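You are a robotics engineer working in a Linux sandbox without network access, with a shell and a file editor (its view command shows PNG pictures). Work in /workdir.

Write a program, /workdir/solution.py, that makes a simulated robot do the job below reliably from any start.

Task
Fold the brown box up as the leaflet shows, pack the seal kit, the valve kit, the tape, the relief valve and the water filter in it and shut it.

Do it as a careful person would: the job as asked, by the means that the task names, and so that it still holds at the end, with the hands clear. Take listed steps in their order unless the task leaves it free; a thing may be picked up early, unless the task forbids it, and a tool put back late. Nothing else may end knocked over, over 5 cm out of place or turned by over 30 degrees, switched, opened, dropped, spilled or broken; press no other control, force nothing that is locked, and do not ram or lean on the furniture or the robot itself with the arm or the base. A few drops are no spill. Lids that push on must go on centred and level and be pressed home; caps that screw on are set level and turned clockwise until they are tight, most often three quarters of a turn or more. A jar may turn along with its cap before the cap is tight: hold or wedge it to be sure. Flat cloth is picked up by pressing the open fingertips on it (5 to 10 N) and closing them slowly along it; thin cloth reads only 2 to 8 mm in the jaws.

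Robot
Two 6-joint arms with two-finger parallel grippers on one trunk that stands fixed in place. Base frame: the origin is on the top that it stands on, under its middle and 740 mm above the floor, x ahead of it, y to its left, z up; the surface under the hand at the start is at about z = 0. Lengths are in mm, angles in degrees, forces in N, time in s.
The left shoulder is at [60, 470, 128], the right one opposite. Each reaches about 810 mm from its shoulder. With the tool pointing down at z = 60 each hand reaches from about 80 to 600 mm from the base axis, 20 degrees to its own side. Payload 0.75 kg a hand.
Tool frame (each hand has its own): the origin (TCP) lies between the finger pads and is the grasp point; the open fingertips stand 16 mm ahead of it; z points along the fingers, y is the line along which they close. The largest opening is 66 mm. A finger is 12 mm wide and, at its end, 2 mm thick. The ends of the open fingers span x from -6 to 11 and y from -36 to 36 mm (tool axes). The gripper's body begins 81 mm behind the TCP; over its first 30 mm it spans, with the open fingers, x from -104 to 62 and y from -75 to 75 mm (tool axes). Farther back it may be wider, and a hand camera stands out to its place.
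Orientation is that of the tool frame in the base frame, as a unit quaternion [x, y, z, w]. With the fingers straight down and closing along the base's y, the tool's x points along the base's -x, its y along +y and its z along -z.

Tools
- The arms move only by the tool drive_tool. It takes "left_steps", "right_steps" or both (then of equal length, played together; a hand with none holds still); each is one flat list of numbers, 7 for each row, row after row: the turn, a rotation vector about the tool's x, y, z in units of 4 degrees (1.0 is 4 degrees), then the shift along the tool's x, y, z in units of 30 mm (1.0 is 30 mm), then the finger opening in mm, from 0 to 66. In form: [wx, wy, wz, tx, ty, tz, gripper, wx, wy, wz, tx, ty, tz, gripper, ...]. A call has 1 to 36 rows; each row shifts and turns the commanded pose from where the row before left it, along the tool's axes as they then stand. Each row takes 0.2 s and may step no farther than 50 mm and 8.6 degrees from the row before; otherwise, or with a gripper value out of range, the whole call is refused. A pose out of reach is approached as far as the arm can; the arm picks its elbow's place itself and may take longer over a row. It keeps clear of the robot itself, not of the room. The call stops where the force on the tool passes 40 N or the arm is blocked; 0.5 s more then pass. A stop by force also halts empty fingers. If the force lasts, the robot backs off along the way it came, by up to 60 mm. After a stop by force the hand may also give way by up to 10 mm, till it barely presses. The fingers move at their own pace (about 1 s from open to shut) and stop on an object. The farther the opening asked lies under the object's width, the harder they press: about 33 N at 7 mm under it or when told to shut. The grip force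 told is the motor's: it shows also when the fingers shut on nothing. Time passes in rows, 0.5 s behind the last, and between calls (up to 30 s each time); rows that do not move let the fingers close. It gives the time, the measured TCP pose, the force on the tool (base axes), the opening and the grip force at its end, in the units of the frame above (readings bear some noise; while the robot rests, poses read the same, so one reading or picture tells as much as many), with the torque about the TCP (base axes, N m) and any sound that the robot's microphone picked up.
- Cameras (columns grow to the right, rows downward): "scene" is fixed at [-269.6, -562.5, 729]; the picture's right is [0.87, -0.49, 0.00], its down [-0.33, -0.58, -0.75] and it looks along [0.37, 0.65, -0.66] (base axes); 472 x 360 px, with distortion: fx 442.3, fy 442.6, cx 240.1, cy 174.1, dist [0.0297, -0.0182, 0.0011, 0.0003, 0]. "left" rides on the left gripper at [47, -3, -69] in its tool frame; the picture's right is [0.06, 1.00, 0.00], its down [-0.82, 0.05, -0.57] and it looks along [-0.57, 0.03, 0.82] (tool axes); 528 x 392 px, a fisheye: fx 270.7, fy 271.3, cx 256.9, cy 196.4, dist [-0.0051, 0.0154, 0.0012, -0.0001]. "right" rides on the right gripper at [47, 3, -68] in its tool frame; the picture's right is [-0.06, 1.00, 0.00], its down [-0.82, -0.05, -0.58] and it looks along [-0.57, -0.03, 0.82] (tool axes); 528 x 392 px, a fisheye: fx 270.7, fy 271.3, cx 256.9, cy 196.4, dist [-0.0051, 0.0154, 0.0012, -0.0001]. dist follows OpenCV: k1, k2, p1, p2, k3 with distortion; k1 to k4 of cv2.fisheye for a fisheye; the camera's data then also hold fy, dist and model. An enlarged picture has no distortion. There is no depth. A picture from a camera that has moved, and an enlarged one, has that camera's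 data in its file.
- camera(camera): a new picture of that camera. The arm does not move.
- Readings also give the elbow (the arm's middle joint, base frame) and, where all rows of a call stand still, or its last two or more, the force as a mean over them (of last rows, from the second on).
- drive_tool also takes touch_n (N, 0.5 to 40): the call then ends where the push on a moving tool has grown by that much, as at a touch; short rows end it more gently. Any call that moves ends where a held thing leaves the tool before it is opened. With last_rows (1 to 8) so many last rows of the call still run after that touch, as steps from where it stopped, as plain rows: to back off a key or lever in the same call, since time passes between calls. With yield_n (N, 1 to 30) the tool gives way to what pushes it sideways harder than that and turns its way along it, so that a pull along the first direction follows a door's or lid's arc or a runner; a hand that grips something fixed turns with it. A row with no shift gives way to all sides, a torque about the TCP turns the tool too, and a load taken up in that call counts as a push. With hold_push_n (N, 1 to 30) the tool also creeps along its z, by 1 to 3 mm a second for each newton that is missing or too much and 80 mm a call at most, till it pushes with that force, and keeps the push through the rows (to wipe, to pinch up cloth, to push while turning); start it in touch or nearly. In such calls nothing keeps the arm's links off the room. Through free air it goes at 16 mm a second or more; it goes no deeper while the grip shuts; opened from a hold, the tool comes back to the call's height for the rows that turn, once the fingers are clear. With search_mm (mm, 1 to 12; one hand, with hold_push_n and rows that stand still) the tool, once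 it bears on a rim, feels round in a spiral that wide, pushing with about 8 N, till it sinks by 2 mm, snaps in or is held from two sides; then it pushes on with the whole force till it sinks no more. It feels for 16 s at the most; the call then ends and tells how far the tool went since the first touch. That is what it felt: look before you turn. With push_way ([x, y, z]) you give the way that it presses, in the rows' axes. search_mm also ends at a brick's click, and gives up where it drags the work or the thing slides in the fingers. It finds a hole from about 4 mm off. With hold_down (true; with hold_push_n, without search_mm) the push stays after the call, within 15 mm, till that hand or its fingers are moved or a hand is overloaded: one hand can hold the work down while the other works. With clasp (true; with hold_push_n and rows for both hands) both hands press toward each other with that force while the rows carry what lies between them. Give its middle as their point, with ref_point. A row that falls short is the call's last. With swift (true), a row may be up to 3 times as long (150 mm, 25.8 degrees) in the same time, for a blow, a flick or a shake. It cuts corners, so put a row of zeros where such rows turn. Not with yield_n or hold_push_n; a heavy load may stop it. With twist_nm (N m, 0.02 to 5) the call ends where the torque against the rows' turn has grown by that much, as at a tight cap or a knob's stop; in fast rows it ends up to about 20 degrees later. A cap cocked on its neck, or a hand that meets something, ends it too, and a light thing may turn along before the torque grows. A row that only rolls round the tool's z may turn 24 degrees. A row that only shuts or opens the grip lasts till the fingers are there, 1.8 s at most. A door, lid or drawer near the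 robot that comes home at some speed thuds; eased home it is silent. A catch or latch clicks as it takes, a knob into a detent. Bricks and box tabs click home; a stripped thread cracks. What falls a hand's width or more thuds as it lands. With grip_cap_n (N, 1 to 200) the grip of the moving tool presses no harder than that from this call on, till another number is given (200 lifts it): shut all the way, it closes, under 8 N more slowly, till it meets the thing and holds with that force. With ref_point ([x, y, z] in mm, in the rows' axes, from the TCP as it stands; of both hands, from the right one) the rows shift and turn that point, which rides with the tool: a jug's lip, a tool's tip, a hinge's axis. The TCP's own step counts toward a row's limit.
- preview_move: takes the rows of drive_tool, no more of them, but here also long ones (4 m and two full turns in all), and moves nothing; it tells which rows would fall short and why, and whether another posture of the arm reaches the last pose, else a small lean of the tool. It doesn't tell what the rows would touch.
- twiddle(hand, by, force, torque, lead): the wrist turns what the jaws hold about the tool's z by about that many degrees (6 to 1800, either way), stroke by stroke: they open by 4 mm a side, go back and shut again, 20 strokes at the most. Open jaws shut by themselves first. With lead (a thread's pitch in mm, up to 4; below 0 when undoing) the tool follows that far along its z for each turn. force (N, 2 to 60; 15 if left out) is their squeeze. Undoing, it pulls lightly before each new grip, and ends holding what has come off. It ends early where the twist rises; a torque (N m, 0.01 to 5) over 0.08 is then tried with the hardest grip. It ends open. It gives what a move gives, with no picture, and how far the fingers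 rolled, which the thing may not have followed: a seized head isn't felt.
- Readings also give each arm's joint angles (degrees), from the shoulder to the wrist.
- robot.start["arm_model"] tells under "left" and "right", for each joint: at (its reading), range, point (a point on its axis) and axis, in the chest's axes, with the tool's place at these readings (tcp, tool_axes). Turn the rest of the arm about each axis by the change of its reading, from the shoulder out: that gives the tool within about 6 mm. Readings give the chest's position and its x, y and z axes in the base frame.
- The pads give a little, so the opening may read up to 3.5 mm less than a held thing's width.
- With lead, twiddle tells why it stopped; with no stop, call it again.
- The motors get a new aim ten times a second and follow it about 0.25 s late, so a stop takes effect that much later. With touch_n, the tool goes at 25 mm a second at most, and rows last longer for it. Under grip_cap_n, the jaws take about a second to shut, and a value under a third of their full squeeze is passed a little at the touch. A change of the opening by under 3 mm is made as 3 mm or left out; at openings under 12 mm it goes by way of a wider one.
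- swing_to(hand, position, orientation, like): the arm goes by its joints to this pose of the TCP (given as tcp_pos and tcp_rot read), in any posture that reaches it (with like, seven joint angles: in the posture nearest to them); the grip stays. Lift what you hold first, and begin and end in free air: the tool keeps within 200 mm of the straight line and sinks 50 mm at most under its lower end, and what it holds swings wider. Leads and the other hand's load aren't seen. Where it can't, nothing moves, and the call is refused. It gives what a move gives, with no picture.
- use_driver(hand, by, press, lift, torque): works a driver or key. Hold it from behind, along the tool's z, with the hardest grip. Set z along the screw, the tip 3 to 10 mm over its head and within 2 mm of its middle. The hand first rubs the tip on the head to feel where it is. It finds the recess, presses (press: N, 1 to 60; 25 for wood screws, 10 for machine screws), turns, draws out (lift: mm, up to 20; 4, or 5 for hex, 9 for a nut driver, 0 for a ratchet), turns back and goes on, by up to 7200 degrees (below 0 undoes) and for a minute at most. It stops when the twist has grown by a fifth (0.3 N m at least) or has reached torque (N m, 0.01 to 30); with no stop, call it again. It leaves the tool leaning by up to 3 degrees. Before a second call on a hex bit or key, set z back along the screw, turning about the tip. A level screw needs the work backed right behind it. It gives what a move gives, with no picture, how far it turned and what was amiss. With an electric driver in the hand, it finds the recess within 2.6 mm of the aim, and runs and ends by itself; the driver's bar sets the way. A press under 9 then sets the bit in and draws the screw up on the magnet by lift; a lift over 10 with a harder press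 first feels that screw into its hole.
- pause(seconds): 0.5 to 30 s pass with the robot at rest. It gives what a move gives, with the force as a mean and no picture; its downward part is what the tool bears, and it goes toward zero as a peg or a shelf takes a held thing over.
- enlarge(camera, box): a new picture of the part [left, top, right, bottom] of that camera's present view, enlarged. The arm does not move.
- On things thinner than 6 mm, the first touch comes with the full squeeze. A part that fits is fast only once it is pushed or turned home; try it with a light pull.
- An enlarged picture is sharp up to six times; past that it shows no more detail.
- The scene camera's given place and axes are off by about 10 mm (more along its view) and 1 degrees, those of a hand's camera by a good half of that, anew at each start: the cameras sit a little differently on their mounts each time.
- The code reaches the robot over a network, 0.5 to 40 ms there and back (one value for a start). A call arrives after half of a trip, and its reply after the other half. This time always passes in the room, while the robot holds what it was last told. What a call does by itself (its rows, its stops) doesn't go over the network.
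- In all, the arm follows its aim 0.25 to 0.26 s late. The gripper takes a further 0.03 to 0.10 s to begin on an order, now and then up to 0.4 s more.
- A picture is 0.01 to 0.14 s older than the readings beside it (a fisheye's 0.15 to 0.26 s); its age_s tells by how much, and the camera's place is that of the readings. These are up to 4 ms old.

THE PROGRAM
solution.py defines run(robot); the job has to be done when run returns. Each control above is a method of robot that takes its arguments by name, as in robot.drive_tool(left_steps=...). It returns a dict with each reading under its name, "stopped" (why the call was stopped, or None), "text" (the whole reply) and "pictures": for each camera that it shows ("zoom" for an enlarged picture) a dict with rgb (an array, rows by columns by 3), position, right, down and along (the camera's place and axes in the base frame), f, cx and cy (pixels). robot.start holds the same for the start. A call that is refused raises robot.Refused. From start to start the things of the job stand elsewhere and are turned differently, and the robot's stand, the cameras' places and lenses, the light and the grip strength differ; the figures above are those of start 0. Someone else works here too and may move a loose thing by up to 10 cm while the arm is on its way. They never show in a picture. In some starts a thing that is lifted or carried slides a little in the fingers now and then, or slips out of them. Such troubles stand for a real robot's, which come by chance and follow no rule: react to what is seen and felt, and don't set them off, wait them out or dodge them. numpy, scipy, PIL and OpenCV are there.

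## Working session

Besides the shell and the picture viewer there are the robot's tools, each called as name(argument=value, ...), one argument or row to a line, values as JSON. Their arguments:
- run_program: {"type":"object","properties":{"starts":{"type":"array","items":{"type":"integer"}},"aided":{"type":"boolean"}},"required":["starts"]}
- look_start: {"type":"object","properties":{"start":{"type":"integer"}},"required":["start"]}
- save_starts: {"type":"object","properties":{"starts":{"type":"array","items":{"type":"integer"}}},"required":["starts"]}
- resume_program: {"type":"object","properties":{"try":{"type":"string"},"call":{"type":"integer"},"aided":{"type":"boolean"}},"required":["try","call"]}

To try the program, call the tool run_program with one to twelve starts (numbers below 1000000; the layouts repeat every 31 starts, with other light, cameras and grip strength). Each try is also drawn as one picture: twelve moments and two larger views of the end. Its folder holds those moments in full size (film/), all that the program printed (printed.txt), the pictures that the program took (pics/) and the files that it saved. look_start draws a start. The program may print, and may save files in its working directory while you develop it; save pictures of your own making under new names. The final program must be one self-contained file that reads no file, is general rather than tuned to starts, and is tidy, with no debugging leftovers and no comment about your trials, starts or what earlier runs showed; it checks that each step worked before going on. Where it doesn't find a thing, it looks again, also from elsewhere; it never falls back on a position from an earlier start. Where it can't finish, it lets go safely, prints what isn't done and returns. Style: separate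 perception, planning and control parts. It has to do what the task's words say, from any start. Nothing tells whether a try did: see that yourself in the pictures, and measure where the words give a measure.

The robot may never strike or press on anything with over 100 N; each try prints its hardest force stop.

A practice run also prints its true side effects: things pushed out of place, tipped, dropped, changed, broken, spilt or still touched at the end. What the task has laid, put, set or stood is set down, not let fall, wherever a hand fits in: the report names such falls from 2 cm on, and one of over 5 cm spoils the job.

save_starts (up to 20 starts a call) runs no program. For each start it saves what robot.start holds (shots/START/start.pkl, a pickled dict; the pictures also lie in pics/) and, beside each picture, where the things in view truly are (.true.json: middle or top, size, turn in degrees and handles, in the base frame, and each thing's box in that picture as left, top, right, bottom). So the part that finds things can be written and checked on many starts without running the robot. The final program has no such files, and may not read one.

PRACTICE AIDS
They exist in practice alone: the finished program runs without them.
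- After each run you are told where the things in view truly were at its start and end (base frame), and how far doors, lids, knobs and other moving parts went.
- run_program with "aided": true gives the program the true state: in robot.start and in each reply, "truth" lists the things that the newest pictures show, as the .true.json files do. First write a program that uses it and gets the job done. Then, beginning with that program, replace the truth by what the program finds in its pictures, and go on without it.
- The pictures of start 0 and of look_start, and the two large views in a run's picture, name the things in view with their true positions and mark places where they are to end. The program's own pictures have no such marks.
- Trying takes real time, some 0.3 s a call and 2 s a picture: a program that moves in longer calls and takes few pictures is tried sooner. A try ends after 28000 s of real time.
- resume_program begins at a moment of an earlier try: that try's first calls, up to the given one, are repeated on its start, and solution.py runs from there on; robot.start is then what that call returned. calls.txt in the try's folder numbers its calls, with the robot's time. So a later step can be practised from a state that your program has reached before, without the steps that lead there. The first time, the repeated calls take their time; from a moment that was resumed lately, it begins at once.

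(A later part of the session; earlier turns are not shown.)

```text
truly, at the start (base frame, mm): brown box middle [60.0, 146.0, 2.0], turned -1.0 degrees; seal kit middle [26.0, -149.0, 22.0], turned 5.0 degrees; brown box inside top [60.0, 148.0, 3.0], turned -1.0 degrees; valve kit middle [37.0, -249.0, 22.0], turned 10.0 degrees; tape middle [125.0, -138.0, 21.0], turned -83.0 degrees; relief valve middle [142.0, -236.0, 23.0], turned -83.0 degrees; water filter middle [220.0, -177.0, 23.0], turned 7.0 degrees; brown box right lid wing middle [187.0, 358.0, 2.0], turned to 0.0 degrees (shut 90.0, open 0.0); spares board middle [116.0, -189.0, 6.0], turned -83.0 degrees; brown box right back ear middle [196.0, 251.0, 2.0], turned to 0.0 degrees (shut 90.0, open 0.0); brown box lid flap middle [67.0, 456.0, 2.0], turned to 0.0 degrees (shut 90.0, open 0.0); orange t-shirt middle [616.0, -284.0, 46.0], its own corners (two of the hem, then the upper outer ends) [[518.0, -241.0, 2.0], [550.0, -260.0, 1.0], [520.0, -324.0, 30.0], [520.0, -309.0, 4.0]], the middle of its top edge [675.0, -305.0, 79.0], 12% lying open; box leaflet middle [422.0, 87.0, 133.0], turned -90.0 degrees; brown box lid middle [65.0, 357.0, 2.0], turned to 0.0 degrees (shut 90.0, open 0.0)
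truly, at the end (base frame, mm): brown box back wall middle [173.0, 110.0, 28.0], turned to 87.7 degrees (shut 90.0, open 0.0); spares board middle [116.0, -189.0, 6.0], turned -83.0 degrees; brown box wall top middle [185.0, -51.0, 55.0], turned to 78.7 degrees (shut 90.0, open 0.0); brown box lid middle [179.0, 34.0, 53.0], turned to 93.4 degrees (shut 90.0, open 0.0); brown box front wall middle [186.0, -54.0, 28.0], turned to 89.6 degrees (shut 90.0, open 0.0); brown box inner wall middle [185.0, -47.0, 30.0], turned to 100.4 degrees (shut 90.0, open 0.0); brown box lid flap middle [185.0, -43.0, 29.0], turned to 86.4 degrees (shut 90.0, open 0.0); brown box right lid wing middle [277.0, 39.0, 33.0], turned to 101.7 degrees (shut 90.0, open 0.0); box leaflet middle [422.0, 87.0, 133.0], turned -90.0 degrees; brown box right side middle [285.0, 35.0, 28.0], turned to 91.1 degrees (shut 90.0, open 0.0); brown box left lid wing middle [77.0, 23.0, 33.0], turned to 88.1 degrees (shut 90.0, open 0.0); brown box left side middle [73.0, 19.0, 28.0], turned to 89.8 degrees (shut 90.0, open 0.0)
truly, parts that move: brown box right lid wing turns from 90 (shut) to 0 (open) degrees: 0 at the start, 0 to 172 on the way, 101.7 at the end; brown box right back ear turns from 90 (shut) to 0 (open) degrees: 0 at the start, -66.4 to 152.4 on the way, 89.5 at the end; brown box lid flap turns from 90 (shut) to 0 (open) degrees: 0 at the start, -24.9 to 120.6 on the way, 86.4 at the end; brown box lid turns from 90 (shut) to 0 (open) degrees: 0 at the start, -0.6 to 93.4 on the way, 93.4 at the end; brown box back wall turns from 90 (shut) to 0 (open) degrees: -0 at the start, -1.4 to 90.5 on the way, 87.7 at the end; brown box right side turns from 90 (shut) to 0 (open) degrees: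 0 at the start, 0 to 157.2 on the way, 91.1 at the end; brown box right front ear turns from 90 (shut) to 0 (open) degrees: -0 at the start, -66.4 to 154.3 on the way, 89.6 at the end; brown box front wall turns from 90 (shut) to 0 (open) degrees: -0 at the start, -2.9 to 90.4 on the way, 89.6 at the end
The box is folded, packed and shut.

start 630: the program ran to its end; ended at 921 s after 571 calls; force stops 0; side effects: none; picture: runs/075_start630/film.png
truly, at the start (base frame, mm): brown box middle [87.0, 190.0, 2.0], turned -3.0 degrees; seal kit middle [13.0, -170.0, 22.0], turned -10.0 degrees; brown box inside top [87.0, 191.0, 3.0], turned -3.0 degrees; valve kit middle [-1.0, -269.0, 22.0], turned -5.0 degrees; tape middle [112.0, -184.0, 21.0], turned -98.0 degrees; relief valve middle [103.0, -284.0, 23.0], turned -98.0 degrees; water filter middle [194.0, -246.0, 23.0], turned -8.0 degrees; brown box right lid wing middle [219.0, 398.0, 2.0], turned to 0.0 degrees (shut 90.0, open 0.0); brown box right back ear middle [224.0, 291.0, 2.0], turned to 0.0 degrees (shut 90.0, open 0.0); brown box lid flap middle [101.0, 499.0, 2.0], turned to 0.0 degrees (shut 90.0, open 0.0); brown box lid middle [96.0, 401.0, 2.0], turned to 0.0 degrees (shut 90.0, open 0.0); box leaflet middle [425.0, 112.0, 133.0], turned -108.0 degrees; brown box right side middle [220.0, 183.0, 2.0], turned to 0.0 degrees (shut 90.0, open 0.0); brown box back wall middle [92.0, 298.0, 2.0], turned to -0.0 degrees (shut 90.0, open 0.0); orange t-shirt middle [617.0, -284.0, 46.0], its own corners (two of the hem, then the upper outer ends) [[518.0, -241.0, 2.0], [550.0, -259.0, 1.0], [520.0, -323.0, 30.0], [520.0, -309.0, 4.0]], the middle of its top edge [675.0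, -305.0, 79.0], 12% lying open
truly, at the end (base frame, mm): brown box middle [171.0, -4.0, 2.0], turned -2.0 degrees; brown box wall top middle [168.0, -83.0, 55.0], turned to 79.0 degrees (shut 90.0, open 0.0); spares board middle [90.0, -232.0, 6.0], turned -98.0 degrees; brown box front wall middle [168.0, -86.0, 28.0], turned to 89.6 degrees (shut 90.0, open 0.0); brown box inner wall middle [169.0, -79.0, 30.0], turned to 100.0 degrees (shut 90.0, open 0.0); brown box back wall middle [173.0, 79.0, 28.0], turned to 87.8 degrees (shut 90.0, open 0.0); brown box lid flap middle [169.0, -74.0, 26.0], turned to 85.2 degrees (shut 90.0, open 0.0); brown box lid middle [171.0, 3.0, 51.0], turned to 94.6 degrees (shut 90.0, open 0.0); box leaflet middle [430.0, 112.0, 133.0], turned -107.0 degrees; brown box right lid wing middle [269.0, -2.0, 31.0], turned to 101.4 degrees (shut 90.0, open 0.0); brown box right side middle [277.0, -7.0, 28.0], turned to 91.2 degrees (shut 90.0, open 0.0); brown box left lid wing middle [73.0, 3.0, 31.0], turned to 101.7 degrees (shut 90.0, open 0.0); brown box left side middle [64.0, -1.0, 28.0], turned to 90.0 degrees (shut 90.0, open 0.0)
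truly, parts that move: brown box right lid wing turns from 90 (shut) to 0 (open) degrees: 0 at the start, 0 to 172 on the way, 101.4 at the end; brown box right back ear turns from 90 (shut) to 0 (open) degrees: 0 at the start, -69.4 to 154.1 on the way, 89.5 at the end; brown box lid flap turns from 90 (shut) to 0 (open) degrees: 0 at the start, -23.5 to 119.9 on the way, 85.2 at the end; brown box lid turns from 90 (shut) to 0 (open) degrees: 0 at the start, -0.6 to 94.7 on the way, 94.6 at the end; brown box right side turns from 90 (shut) to 0 (open) degrees: 0 at the start, 0 to 158.2 on the way, 91.2 at the end; brown box back wall turns from 90 (shut) to 0 (open) degrees: -0 at the start, -1.4 to 90.5 on the way, 87.8 at the end; brown box right front ear turns from 90 (shut) to 0 (open) degrees: -0 at the start, -69.4 to 151.9 on the way, 89.6 at the end; brown box front wall turns from 90 (shut) to 0 (open) degrees: -0 at the start, -1.7 to 90.5 on the way, 89.6 at the end
The box is folded, packed and shut.

start 631: the program ran to its end; ended at 971 s after 621 calls; force stops 1, the hardest at 40 N; side effects: none; picture: runs/075_start631/film.png
truly, at the start (base frame, mm): brown box middle [196.0, -95.0, 2.0], turned -165.0 degrees; seal kit middle [247.0, 211.0, 22.0], turned 177.0 degrees; brown box inside top [196.0, -96.0, 3.0], turned -165.0 degrees; valve kit middle [249.0, 310.0, 22.0], turned -178.0 degrees; tape middle [147.0, 212.0, 21.0], turned 89.0 degrees; relief valve middle [144.0, 312.0, 23.0], turned 89.0 degrees; water filter middle [58.0, 264.0, 23.0], turned 179.0 degrees; brown box lid flap middle [278.0, -393.0, 2.0], turned to 0.0 degrees (shut 90.0, open 0.0); brown box left lid wing middle [371.0, -269.0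, 2.0], turned to 0.0 degrees (shut 90.0, open 0.0); brown box lid middle [252.0, -298.0, 2.0], turned to -0.0 degrees (shut 90.0, open 0.0); brown box right lid wing middle [135.0, -334.0, 2.0], turned to 0.0 degrees (shut 90.0, open 0.0); brown box left back ear middle [353.0, -163.0, 2.0], turned to 0.0 degrees (shut 90.0, open 0.0); brown box back wall middle [225.0, -199.0, 2.0], turned to -0.0 degrees (shut 90.0, open 0.0); spares board middle [163.0, 262.0, 6.0], turned 89.0 degrees; brown box right back ear middle [96.0, -234.0, 2.0], turned to 0.0 degrees (shut 90.0, open 0.0)
truly, at the end (base frame, mm): brown box middle [174.0, -15.0, 2.0], turned 177.0 degrees; spares board middle [163.0, 262.0, 6.0], turned 89.0 degrees; brown box wall top middle [177.0, 64.0, 55.0], turned to 80.0 degrees (shut 90.0, open 0.0); brown box back wall middle [170.0, -97.0, 28.0], turned to 88.1 degrees (shut 90.0, open 0.0); brown box front wall middle [177.0, 67.0, 28.0], turned to 89.6 degrees (shut 90.0, open 0.0); brown box inner wall middle [177.0, 60.0, 30.0], turned to 99.2 degrees (shut 90.0, open 0.0); brown box lid flap middle [177.0, 56.0, 27.0], turned to 86.2 degrees (shut 90.0, open 0.0); brown box lid middle [173.0, -21.0, 52.0], turned to 93.7 degrees (shut 90.0, open 0.0); brown box left lid wing middle [271.0, -23.0, 32.0], turned to 101.5 degrees (shut 90.0, open 0.0); brown box left side middle [279.0, -19.0, 28.0], turned to 91.2 degrees (shut 90.0, open 0.0); brown box right lid wing middle [75.0, -14.0, 32.0], turned to 101.2 degrees (shut 90.0, open 0.0); brown box right side middle [67.0, -10.0, 28.0], turned to 89.6 degrees (shut 90.0, open 0.0)
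truly, parts that move: brown box lid flap turns from 90 (shut) to 0 (open) degrees: 0 at the start, -22.6 to 118 on the way, 86.2 at the end; brown box left lid wing turns from 90 (shut) to 0 (open) degrees: 0 at the start, -0.1 to 172 on the way, 101.5 at the end; brown box lid turns from 90 (shut) to 0 (open) degrees: -0 at the start, -0.6 to 93.7 on the way, 93.7 at the end; brown box right lid wing turns from 90 (shut) to 0 (open) degrees: 0 at the start, 0 to 172 on the way, 101.2 at the end; brown box left back ear turns from 90 (shut) to 0 (open) degrees: 0 at the start, -72.6 to 153.8 on the way, 90.4 at the end; brown box back wall turns from 90 (shut) to 0 (open) degrees: -0 at the start, -1.2 to 90.5 on the way, 88.1 at the end; brown box right back ear turns from 90 (shut) to 0 (open) degrees: 0 at the start, -68.1 to 151.2 on the way, 89.5 at the end; brown box inner wall turns from 90 (shut) to 0 (open) degrees: -0 at the start, -0.2 to 105.5 on the way, 99.2 at the end
Trying again: stopped in row 7 (left hand): the force on the tool passed its limit at 40 N (the readings are from after the stop); the commanded pose is now the measured one.
Trying again: stopped in row 1 (left hand): the arm was blocked (hand on the other arm); the commanded pose is now the measured one.
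Trying again: a move fell short.
The box is folded, packed and shut.

start 632: the program ran to its end; ended at 944 s after 589 calls; force stops 0; side effects: none; picture: runs/075_start632/film.png
truly, at the start (base frame, mm): brown box middle [67.0, 179.0, 2.0], turned 26.0 degrees; seal kit middle [10.0, -130.0, 22.0], turned -8.0 degrees; brown box inside top [67.0, 181.0, 3.0], turned 26.0 degrees; valve kit middle [1.0, -230.0, 22.0], turned -3.0 degrees; tape middle [110.0, -140.0, 21.0], turned -96.0 degrees; relief valve middle [105.0, -240.0, 23.0], turned -96.0 degrees; water filter middle [195.0, -198.0, 23.0], turned -6.0 degrees; brown box right back ear middle [140.0, 334.0, 2.0], turned to 0.0 degrees (shut 90.0, open 0.0); brown box right side middle [187.0, 237.0, 2.0], turned to 0.0 degrees (shut 90.0, open 0.0); brown box right lid wing middle [84.0, 426.0, 2.0], turned to 0.0 degrees (shut 90.0, open 0.0); orange t-shirt middle [616.0, -284.0, 46.0], its own corners (two of the hem, then the upper outer ends) [[518.0, -241.0, 2.0], [550.0, -260.0, 1.0], [520.0, -324.0, 30.0], [520.0, -309.0, 4.0]], the middle of its top edge [675.0, -305.0, 79.0], 12% lying open; spares board middle [90.0, -188.0, 6.0], turned -96.0 degrees; brown box right front ear middle [234.0, 140.0, 2.0], turned to -0.0 degrees (shut 90.0, open 0.0)
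truly, at the end (base frame, mm): brown box middle [161.0, 23.0, 2.0], turned 0.0 degrees; brown box back wall middle [162.0, 105.0, 28.0], turned to 89.5 degrees (shut 90.0, open 0.0); brown box wall top middle [161.0, -55.0, 55.0], turned to 78.4 degrees (shut 90.0, open 0.0); spares board middle [90.0, -188.0, 6.0], turned -96.0 degrees; brown box lid middle [161.0, 29.0, 51.0], turned to 92.9 degrees (shut 90.0, open 0.0); brown box front wall middle [161.0, -58.0, 28.0], turned to 89.6 degrees (shut 90.0, open 0.0); brown box inner wall middle [161.0, -51.0, 30.0], turned to 100.6 degrees (shut 90.0, open 0.0); brown box lid flap middle [161.0, -48.0, 26.0], turned to 87.2 degrees (shut 90.0, open 0.0); brown box right lid wing middle [261.0, 26.0, 31.0], turned to 95.6 degrees (shut 90.0, open 0.0); brown box right side middle [267.0, 23.0, 28.0], turned to 91.2 degrees (shut 90.0, open 0.0); box leaflet middle [372.0, -34.0, 133.0], turned -93.0 degrees; brown box left lid wing middle [63.0, 27.0, 31.0], turned to 101.7 degrees (shut 90.0, open 0.0); brown box left side middle [54.0, 24.0, 28.0], turned to 89.5 degrees (shut 90.0, open 0.0)
truly, parts that move: brown box right back ear turns from 90 (shut) to 0 (open) degrees: 0 at the start, -70.7 to 155 on the way, 90.8 at the end; brown box right side turns from 90 (shut) to 0 (open) degrees: 0 at the start, 0 to 158.6 on the way, 91.2 at the end; brown box right lid wing turns from 90 (shut) to 0 (open) degrees: 0 at the start, 0 to 172 on the way, 95.6 at the end; brown box right front ear turns from 90 (shut) to 0 (open) degrees: -0 at the start, -70.7 to 151.3 on the way, 89.6 at the end; brown box front wall turns from 90 (shut) to 0 (open) degrees: -0 at the start, -2.9 to 90.4 on the way, 89.6 at the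 end; brown box back wall turns from 90 (shut) to 0 (open) degrees: -0 at the start, -1.4 to 90.5 on the way, 89.5 at the end; brown box wall top turns from 90 (shut) to 0 (open) degrees: -0 at the start, -0.3 to 97.3 on the way, 78.4 at the end; brown box inner wall turns from 90 (shut) to 0 (open) degrees: -0 at the start, -0 to 111.3 on the way, 100.6 at the end
The box is folded, packed and shut.

start 633: the program ran to its end; ended at 950 s after 591 calls; force stops 0; side effects: none; picture: runs/075_start633/film.png
truly, at the start (base frame, mm): brown box middle [50.0, 166.0, 2.0], turned 8.0 degrees; seal kit middle [23.0, -132.0, 22.0], turned -4.0 degrees; brown box inside top [50.0, 168.0, 3.0], turned 8.0 degrees; valve kit middle [21.0, -232.0, 22.0], turned 1.0 degrees; tape middle [123.0, -135.0, 21.0], turned -92.0 degrees; relief valve middle [126.0, -235.0, 23.0], turned -92.0 degrees; water filter middle [212.0, -188.0, 23.0], turned -2.0 degrees; spares board middle [107.0, -185.0, 6.0], turned -92.0 degrees; brown box right lid wing middle [139.0, 396.0, 2.0], turned to 0.0 degrees (shut 90.0, open 0.0); brown box right back ear middle [166.0, 292.0, 2.0], turned to 0.0 degrees (shut 90.0, open 0.0); orange t-shirt middle [617.0, -284.0, 46.0], its own corners (two of the hem, then the upper outer ends) [[518.0, -241.0, 2.0], [550.0, -259.0, 1.0], [520.0, -323.0, 30.0], [520.0, -309.0, 4.0]], the middle of its top edge [675.0, -305.0, 79.0], 12% lying open; brown box right side middle [182.0, 185.0, 2.0], turned to 0.0 degrees (shut 90.0, open 0.0); brown box lid middle [19.0, 375.0, 2.0], turned to 0.0 degrees (shut 90.0, open 0.0); box leaflet middle [431.0, 46.0, 133.0], turned -94.0 degrees
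truly, at the end (base frame, mm): brown box middle [177.0, 18.0, 2.0], turned 2.0 degrees; brown box back wall middle [174.0, 101.0, 28.0], turned to 87.8 degrees (shut 90.0, open 0.0); spares board middle [107.0, -185.0, 6.0], turned -92.0 degrees; brown box wall top middle [180.0, -60.0, 55.0], turned to 79.6 degrees (shut 90.0, open 0.0); brown box front wall middle [180.0, -63.0, 28.0], turned to 89.6 degrees (shut 90.0, open 0.0); brown box inner wall middle [180.0, -56.0, 30.0], turned to 99.5 degrees (shut 90.0, open 0.0); brown box lid middle [176.0, 26.0, 51.0], turned to 94.6 degrees (shut 90.0, open 0.0); brown box lid flap middle [179.0, -52.0, 26.0], turned to 85.2 degrees (shut 90.0, open 0.0); brown box right lid wing middle [274.0, 27.0, 31.0], turned to 101.4 degrees (shut 90.0, open 0.0); brown box right side middle [283.0, 23.0, 28.0], turned to 91.2 degrees (shut 90.0, open 0.0); brown box left lid wing middle [79.0, 19.0, 31.0], turned to 101.4 degrees (shut 90.0, open 0.0); brown box left side middle [70.0, 14.0, 28.0], turned to 89.9 degrees (shut 90.0, open 0.0); box leaflet middle [431.0, 46.0, 133.0], turned -94.0 degrees
truly, parts that move: brown box right lid wing turns from 90 (shut) to 0 (open) degrees: 0 at the start, -0.3 to 172 on the way, 101.4 at the end; brown box right back ear turns from 90 (shut) to 0 (open) degrees: 0 at the start, -73.2 to 153.4 on the way, 89.5 at the end; brown box right side turns from 90 (shut) to 0 (open) degrees: 0 at the start, 0 to 159.4 on the way, 91.2 at the end; brown box lid turns from 90 (shut) to 0 (open) degrees: 0 at the start, -0.6 to 94.6 on the way, 94.6 at the end; brown box back wall turns from 90 (shut) to 0 (open) degrees: -0 at the start, -1.1 to 90.5 on the way, 87.8 at the end; brown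 box right front ear turns from 90 (shut) to 0 (open) degrees: -0 at the start, -73.3 to 151.3 on the way, 89.6 at the end; brown box front wall turns from 90 (shut) to 0 (open) degrees: -0 at the start, -1.3 to 90.4 on the way, 89.6 at the end; brown box wall top turns from 90 (shut) to 0 (open) degrees: -0 at the start, -0.4 to 97.4 on the way, 79.6 at the end
Trying again: the valve kit is not between the fingers.
The box is folded, packed and shut.

start 636: the program ran to its end; ended at 918 s after 554 calls; force stops 0; side effects: none; picture: runs/075_start636/film.png
truly, at the start (base frame, mm): brown box middle [192.0, -58.0, 2.0], turned 170.0 degrees; seal kit middle [236.0, 209.0, 22.0], turned 178.0 degrees; brown box inside top [192.0, -60.0, 3.0], turned 170.0 degrees; valve kit middle [236.0, 309.0, 22.0], turned -177.0 degrees; tape middle [136.0, 209.0, 21.0], turned 90.0 degrees; relief valve middle [131.0, 309.0, 23.0], turned 90.0 degrees; water filter middle [46.0, 259.0, 23.0], turned -180.0 degrees; brown box left lid wing middle [274.0, -292.0, 2.0], turned to 0.0 degrees (shut 90.0, open 0.0); spares board middle [151.0, 259.0, 6.0], turned 90.0 degrees; brown box lid flap middle [136.0, -363.0, 2.0], turned to 0.0 degrees (shut 90.0, open 0.0); brown box inner wall middle [222.0, 106.0, 2.0], turned to -0.0 degrees (shut 90.0, open 0.0); brown box left back ear middle [304.0, -188.0, 2.0], turned to 0.0 degrees (shut 90.0, open 0.0); brown box lid middle [154.0, -266.0, 2.0], turned to 0.0 degrees (shut 90.0, open 0.0); brown box wall top middle [217.0, 77.0, 2.0], turned to -0.0 degrees (shut 90.0, open 0.0); brown box front wall middle [212.0, 48.0, 2.0], turned to -0.0 degrees (shut 90.0, open 0.0); brown box left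 front ear middle [342.0, 23.0, 2.0], turned to -0.0 degrees (shut 90.0, open 0.0)
truly, at the end (base frame, mm): brown box middle [183.0, -31.0, 2.0], turned 175.0 degrees; spares board middle [151.0, 259.0, 6.0], turned 90.0 degrees; brown box back wall middle [176.0, -113.0, 28.0], turned to 87.8 degrees (shut 90.0, open 0.0); brown box wall top middle [190.0, 48.0, 55.0], turned to 78.4 degrees (shut 90.0, open 0.0); brown box lid middle [183.0, -38.0, 51.0], turned to 94.6 degrees (shut 90.0, open 0.0); brown box front wall middle [190.0, 51.0, 28.0], turned to 89.6 degrees (shut 90.0, open 0.0); brown box inner wall middle [190.0, 44.0, 30.0], turned to 100.6 degrees (shut 90.0, open 0.0); brown box lid flap middle [189.0, 39.0, 26.0], turned to 85.2 degrees (shut 90.0, open 0.0); brown box left lid wing middle [280.0, -44.0, 31.0], turned to 102.1 degrees (shut 90.0, open 0.0); brown box left side middle [289.0, -40.0, 28.0], turned to 91.2 degrees (shut 90.0, open 0.0); brown box right lid wing middle [86.0, -27.0, 31.0], turned to 102.0 degrees (shut 90.0, open 0.0); brown box right side middle [77.0, -21.0, 28.0], turned to 90.3 degrees (shut 90.0, open 0.0)
truly, parts that move: brown box left lid wing turns from 90 (shut) to 0 (open) degrees: 0 at the start, 0 to 172 on the way, 102.1 at the end; brown box lid flap turns from 90 (shut) to 0 (open) degrees: 0 at the start, -24.5 to 121.3 on the way, 85.2 at the end; brown box inner wall turns from 90 (shut) to 0 (open) degrees: -0 at the start, -0.1 to 111.6 on the way, 100.6 at the end; brown box left back ear turns from 90 (shut) to 0 (open) degrees: 0 at the start, -71.1 to 154.5 on the way, 89.5 at the end; brown box lid turns from 90 (shut) to 0 (open) degrees: 0 at the start, -0.7 to 94.6 on the way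, 94.6 at the end; brown box wall top turns from 90 (shut) to 0 (open) degrees: -0 at the start, -0.1 to 97.5 on the way, 78.4 at the end; brown box front wall turns from 90 (shut) to 0 (open) degrees: -0 at the start, -2.3 to 90.5 on the way, 89.6 at the end; brown box left front ear turns from 90 (shut) to 0 (open) degrees: -0 at the start, -71.2 to 152 on the way, 89.6 at the end
The box is folded, packed and shut.

start 640: the program ran to its end; ended at 932 s after 571 calls; force stops 0; side effects: none; picture: runs/075_start640/film.png
truly, at the start (base frame, mm): brown box middle [68.0, 187.0, 2.0], turned -9.0 degrees; seal kit middle [35.0, -162.0, 22.0], turned -5.0 degrees; brown box inside top [69.0, 189.0, 3.0], turned -9.0 degrees; valve kit middle [29.0, -262.0, 22.0], turned 0.0 degrees; tape middle [135.0, -168.0, 21.0], turned -93.0 degrees; relief valve middle [134.0, -268.0, 23.0], turned -93.0 degrees; water filter middle [222.0, -222.0, 23.0], turned -3.0 degrees; brown box right lid wing middle [224.0, 379.0, 2.0], turned to 0.0 degrees (shut 90.0, open 0.0); brown box right back ear middle [217.0, 272.0, 2.0], turned to 0.0 degrees (shut 90.0, open 0.0); brown box lid flap middle [119.0, 493.0, 2.0], turned to 0.0 degrees (shut 90.0, open 0.0); brown box lid middle [103.0, 396.0, 2.0], turned to 0.0 degrees (shut 90.0, open 0.0); box leaflet middle [409.0, 104.0, 133.0], turned -94.0 degrees; spares board middle [117.0, -217.0, 6.0], turned -93.0 degrees; brown box back wall middle [86.0, 294.0, 2.0], turned to -0.0 degrees (shut 90.0, open 0.0); brown box right side middle [200.0, 166.0, 2.0], turned to 0.0 degrees (shut 90.0, open 0.0); orange t-shirt middle [617.0, -284.0, 46.0], its own corners (two of the hem, then the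 upper outer ends) [[518.0, -241.0, 2.0], [550.0, -259.0, 1.0], [520.0, -323.0, 30.0], [520.0, -309.0, 4.0]], the middle of its top edge [675.0, -305.0, 79.0], 12% lying open
truly, at the end (base frame, mm): brown box middle [176.0, 27.0, 2.0], turned 4.0 degrees; spares board middle [117.0, -217.0, 6.0], turned -93.0 degrees; brown box back wall middle [171.0, 109.0, 28.0], turned to 87.9 degrees (shut 90.0, open 0.0); brown box wall top middle [181.0, -52.0, 55.0], turned to 79.0 degrees (shut 90.0, open 0.0); brown box left back ear middle [94.0, 100.0, 28.0], turned to 89.9 degrees (shut 90.0, open 0.0); brown box lid middle [175.0, 34.0, 51.0], turned to 94.4 degrees (shut 90.0, open 0.0); brown box front wall middle [181.0, -55.0, 28.0], turned to 89.6 degrees (shut 90.0, open 0.0); brown box inner wall middle [180.0, -48.0, 30.0], turned to 100.0 degrees (shut 90.0, open 0.0); box leaflet middle [410.0, 104.0, 133.0], turned -94.0 degrees; brown box lid flap middle [180.0, -43.0, 26.0], turned to 85.4 degrees (shut 90.0, open 0.0); brown box right lid wing middle [273.0, 37.0, 31.0], turned to 101.7 degrees (shut 90.0, open 0.0); brown box right side middle [282.0, 33.0, 28.0], turned to 91.2 degrees (shut 90.0, open 0.0); brown box left lid wing middle [78.0, 25.0, 31.0], turned to 101.6 degrees (shut 90.0, open 0.0); brown box left side middle [70.0, 20.0, 28.0], turned to 90.2 degrees (shut 90.0, open 0.0)
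truly, parts that move: brown box right lid wing turns from 90 (shut) to 0 (open) degrees: 0 at the start, 0 to 172 on the way, 101.7 at the end; brown box right back ear turns from 90 (shut) to 0 (open) degrees: 0 at the start, -69.5 to 154.8 on the way, 90.1 at the end; brown box lid flap turns from 90 (shut) to 0 (open) degrees: 0 at the start, -22.3 to 124.7 on the way, 85.4 at the end; brown box lid turns from 90 (shut) to 0 (open) degrees: 0 at the start, -0.7 to 94.4 on the way, 94.4 at the end; brown box back wall turns from 90 (shut) to 0 (open) degrees: -0 at the start, -1.2 to 90.5 on the way, 87.9 at the end; brown box right side turns from 90 (shut) to 0 (open) degrees: 0 at the start, 0 to 158.3 on the way, 91.2 at the end; brown box right front ear turns from 90 (shut) to 0 (open) degrees: -0 at the start, -69.6 to 152.4 on the way, 89.6 at the end; brown box front wall turns from 90 (shut) to 0 (open) degrees: -0 at the start, -1.7 to 90.4 on the way, 89.6 at the end
The box is folded, packed and shut.

start 643: the program ran to its end; ended at 990 s after 611 calls; force stops 0; side effects: none; picture: runs/075_start643/film.png
truly, at the start (base frame, mm): brown box middle [38.0, 156.0, 2.0], turned -1.0 degrees; seal kit middle [12.0, -154.0, 22.0], turned -5.0 degrees; brown box inside top [38.0, 158.0, 3.0], turned -1.0 degrees; valve kit middle [8.0, -254.0, 22.0], turned 0.0 degrees; tape middle [112.0, -159.0, 21.0], turned -93.0 degrees; relief valve middle [113.0, -259.0, 23.0], turned -93.0 degrees; water filter middle [200.0, -213.0, 23.0], turned -3.0 degrees; brown box right lid wing middle [163.0, 369.0, 2.0], turned to 0.0 degrees (shut 90.0, open 0.0); brown box right back ear middle [172.0, 262.0, 2.0], turned to 0.0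 degrees (shut 90.0, open 0.0); orange t-shirt middle [617.0, -284.0, 46.0], its own corners (two of the hem, then the upper outer ends) [[518.0, -241.0, 2.0], [550.0, -259.0, 1.0], [520.0, -323.0, 30.0], [520.0, -309.0, 4.0]], the middle of its top edge [675.0, -305.0, 79.0], 12% lying open; box leaflet middle [404.0, 61.0, 133.0], turned -101.0 degrees; brown box lid middle [40.0, 367.0, 2.0], turned to 0.0 degrees (shut 90.0, open 0.0); spares board middle [95.0, -208.0, 6.0], turned -93.0 degrees
truly, at the end (base frame, mm): brown box middle [163.0, 43.0, 2.0], turned 5.0 degrees; brown box back wall middle [156.0, 126.0, 28.0], turned to 87.7 degrees (shut 90.0, open 0.0); spares board middle [95.0, -208.0, 6.0], turned -93.0 degrees; brown box lid middle [162.0, 50.0, 54.0], turned to 93.0 degrees (shut 90.0, open 0.0); brown box wall top middle [169.0, -35.0, 55.0], turned to 78.6 degrees (shut 90.0, open 0.0); brown box right lid wing middle [260.0, 55.0, 34.0], turned to 101.7 degrees (shut 90.0, open 0.0); brown box right side middle [268.0, 52.0, 28.0], turned to 91.2 degrees (shut 90.0, open 0.0); brown box front wall middle [169.0, -38.0, 28.0], turned to 89.6 degrees (shut 90.0, open 0.0); brown box inner wall middle [169.0, -31.0, 30.0], turned to 100.4 degrees (shut 90.0, open 0.0); brown box lid flap middle [168.0, -27.0, 30.0], turned to 86.8 degrees (shut 90.0, open 0.0); brown box left front ear middle [92.0, -41.0, 28.0], turned to 89.6 degrees (shut 90.0, open 0.0); brown box left lid wing middle [65.0, 39.0, 34.0], turned to 101.8 degrees (shut 90.0, open 0.0); box leaflet middle [404.0, 61.0, 133.0], turned -101.0 degrees; brown box left side middle [56.0, 34.0, 28.0], turned to 89.8 degrees (shut 90.0, open 0.0)
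truly, parts that move: brown box right lid wing turns from 90 (shut) to 0 (open) degrees: 0 at the start, -0.6 to 172 on the way, 101.7 at the end; brown box right back ear turns from 90 (shut) to 0 (open) degrees: 0 at the start, -69.3 to 153.3 on the way, 90 at the end; brown box lid turns from 90 (shut) to 0 (open) degrees: 0 at the start, -0.6 to 93.8 on the way, 93 at the end; brown box back wall turns from 90 (shut) to 0 (open) degrees: -0 at the start, -1.1 to 90.5 on the way, 87.7 at the end; brown box front wall turns from 90 (shut) to 0 (open) degrees: -0 at the start, -2.3 to 90.3 on the way, 89.6 at the end; brown box wall top turns from 90 (shut) to 0 (open) degrees: -0 at the start, -0.3 to 96.4 on the way, 78.6 at the end; brown box left back ear turns from 90 (shut) to 0 (open) degrees: 0 at the start, -66.2 to 151 on the way, 89.5 at the end; brown box inner wall turns from 90 (shut) to 0 (open) degrees: -0 at the start, -0 to 110 on the way, 100.4 at the end
Trying again: the lid is not down.
The box is folded, packed and shut.

start 645: the program ran to its end; ended at 956 s after 573 calls; force stops 0; side effects: none; picture: runs/075_start645/film.png
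truly, at the start (base frame, mm): brown box middle [70.0, 169.0, 2.0], turned 18.0 degrees; seal kit middle [3.0, -170.0, 22.0], turned -3.0 degrees; brown box inside top [69.0, 170.0, 3.0], turned 18.0 degrees; valve kit middle [2.0, -270.0, 22.0], turned 2.0 degrees; tape middle [103.0, -171.0, 21.0], turned -91.0 degrees; relief valve middle [107.0, -271.0, 23.0], turned -91.0 degrees; water filter middle [192.0, -223.0, 23.0], turned -1.0 degrees; box leaflet middle [377.0, 38.0, 133.0], turned -95.0 degrees; brown box right front ear middle [230.0, 108.0, 2.0], turned to -0.0 degrees (shut 90.0, open 0.0); brown box inner wall middle [122.0, 9.0, 2.0], turned to -0.0 degrees (shut 90.0, open 0.0); brown box wall top middle [113.0, 37.0, 2.0], turned to -0.0 degrees (shut 90.0, open 0.0); brown box front wall middle [103.0, 66.0, 2.0], turned to -0.0 degrees (shut 90.0, open 0.0); brown box right side middle [196.0, 210.0, 2.0], turned to 0.0 degrees (shut 90.0, open 0.0); spares board middle [87.0, -221.0, 6.0], turned -91.0 degrees; brown box left front ear middle [-23.0, 25.0, 2.0], turned to -0.0 degrees (shut 90.0, open 0.0); brown box right back ear middle [163.0, 312.0, 2.0], turned to 0.0 degrees (shut 90.0, open 0.0)
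truly, at the end (base frame, mm): brown box back wall middle [170.0, 117.0, 28.0], turned to 87.7 degrees (shut 90.0, open 0.0); spares board middle [87.0, -221.0, 6.0], turned -91.0 degrees; brown box left back ear middle [93.0, 116.0, 28.0], turned to 89.5 degrees (shut 90.0, open 0.0); brown box wall top middle [165.0, -44.0, 55.0], turned to 79.2 degrees (shut 90.0, open 0.0); brown box lid middle [168.0, 42.0, 53.0], turned to 93.4 degrees (shut 90.0, open 0.0); brown box front wall middle [165.0, -47.0, 28.0], turned to 89.6 degrees (shut 90.0, open 0.0); brown box inner wall middle [165.0, -40.0, 30.0], turned to 99.9 degrees (shut 90.0, open 0.0); brown box lid flap middle [166.0, -35.0, 29.0], turned to 86.5 degrees (shut 90.0, open 0.0); brown box right lid wing middle [266.0, 36.0, 33.0], turned to 101.5 degrees (shut 90.0, open 0.0); brown box right side middle [274.0, 32.0, 28.0], turned to 91.2 degrees (shut 90.0, open 0.0); brown box left lid wing middle [70.0, 42.0, 33.0], turned to 101.1 degrees (shut 90.0, open 0.0); box leaflet middle [382.0, 37.0, 133.0], turned -96.0 degrees; brown box left side middle [61.0, 38.0, 28.0], turned to 89.8 degrees (shut 90.0, open 0.0)
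truly, parts that move: brown box right front ear turns from 90 (shut) to 0 (open) degrees: -0 at the start, -64.6 to 154.1 on the way, 89.6 at the end; brown box inner wall turns from 90 (shut) to 0 (open) degrees: -0 at the start, -0.1 to 110.5 on the way, 99.9 at the end; brown box wall top turns from 90 (shut) to 0 (open) degrees: -0 at the start, -0.4 to 97.3 on the way, 79.2 at the end; brown box front wall turns from 90 (shut) to 0 (open) degrees: -0 at the start, -1.4 to 90.5 on the way, 89.6 at the end; brown box right side turns from 90 (shut) to 0 (open) degrees: 0 at the start, 0 to 156.7 on the way, 91.2 at the end; brown box left front ear turns from 90 (shut) to 0 (open) degrees: -0 at the start, -65.3 to 150.9 on the way, 89.6 at the end; brown box right back ear turns from 90 (shut) to 0 (open) degrees: 0 at the start, -64.5 to 153 on the way, 89.5 at the end; brown box back wall turns from 90 (shut) to 0 (open) degrees: -0 at the start, -1.4 to 90.5 on the way, 87.7 at the end
The box is folded, packed and shut.
```

```bash
cd /workdir && cmp solution.py final_v11.py && echo same && wc solution.py && ls runs | grep '^075' && ls runs/075_start643
```

```text
same
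  2573  14355 124896 solution.py
075_start621
075_start624
075_start627
075_start628
075_start630
075_start631
075_start632
075_start633
075_start636
075_start640
075_start643
075_start645
calls.txt
film
film.png
pics
printed.txt
solution.py
```

View /workdir/runs/075_start643/film.png

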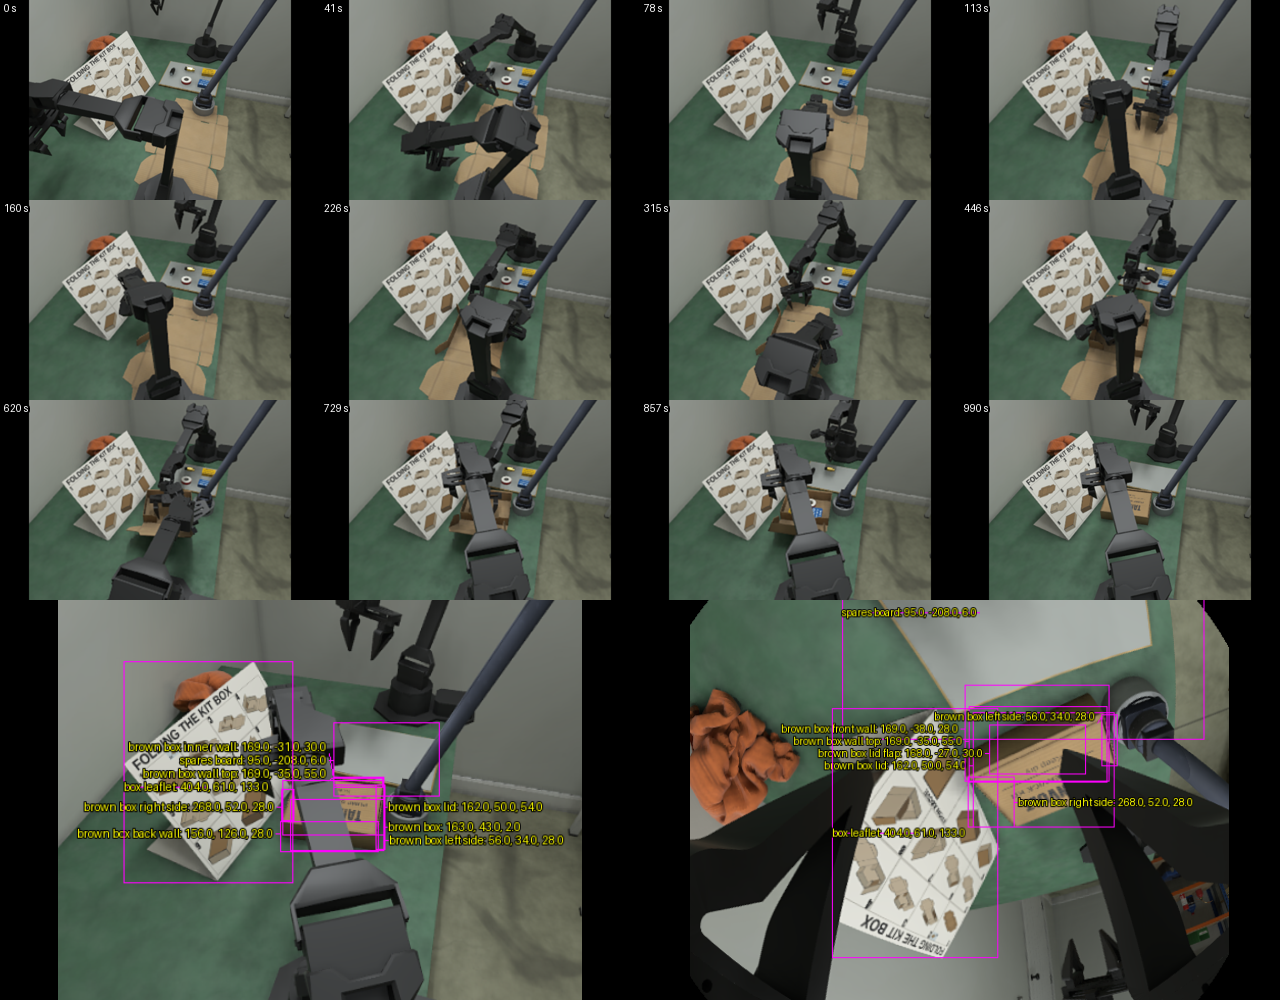

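```bash
cd /workdir && ls runs/075_start643/film; ls runs/075_start643/pics | tail -12; ls runs/075_start643/pics | wc -l; for s in 624 631 633 643; do echo == $s; cat runs/075_start$s/printed.txt | tail -12; done; grep -n -i "stop\|block" runs/075_start631/calls.txt | cut -c1-260 | head -20
```

```text
00_0s.png
01_41s.png
02_78s.png
03_113s.png
04_160s.png
05_226s.png
06_315s.png
07_446s.png
08_620s.png
09_729s.png
10_857s.png
11_990s.png
654_left.json
654_left.png
655_right.json
655_right.png
656_zoom.json
656_zoom.png
664_left.json
664_left.png
665_right.json
665_right.png
666_zoom.json
666_zoom.png
436
== 624
Trying again: stopped in row 4 (right hand): the force on the tool passed its limit at 40 N (the readings are from after the stop); the commanded pose is now the measured one.
The box is folded, packed and shut.
== 631
Trying again: stopped in row 7 (left hand): the force on the tool passed its limit at 40 N (the readings are from after the stop); the commanded pose is now the measured one.
Trying again: stopped in row 1 (left hand): the arm was blocked (hand on the other arm); the commanded pose is now the measured one.
Trying again: a move fell short.
The box is folded, packed and shut.
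== 633
Trying again: the valve kit is not between the fingers.
The box is folded, packed and shut.
== 643
Trying again: the lid is not down.
The box is folded, packed and shut.
```

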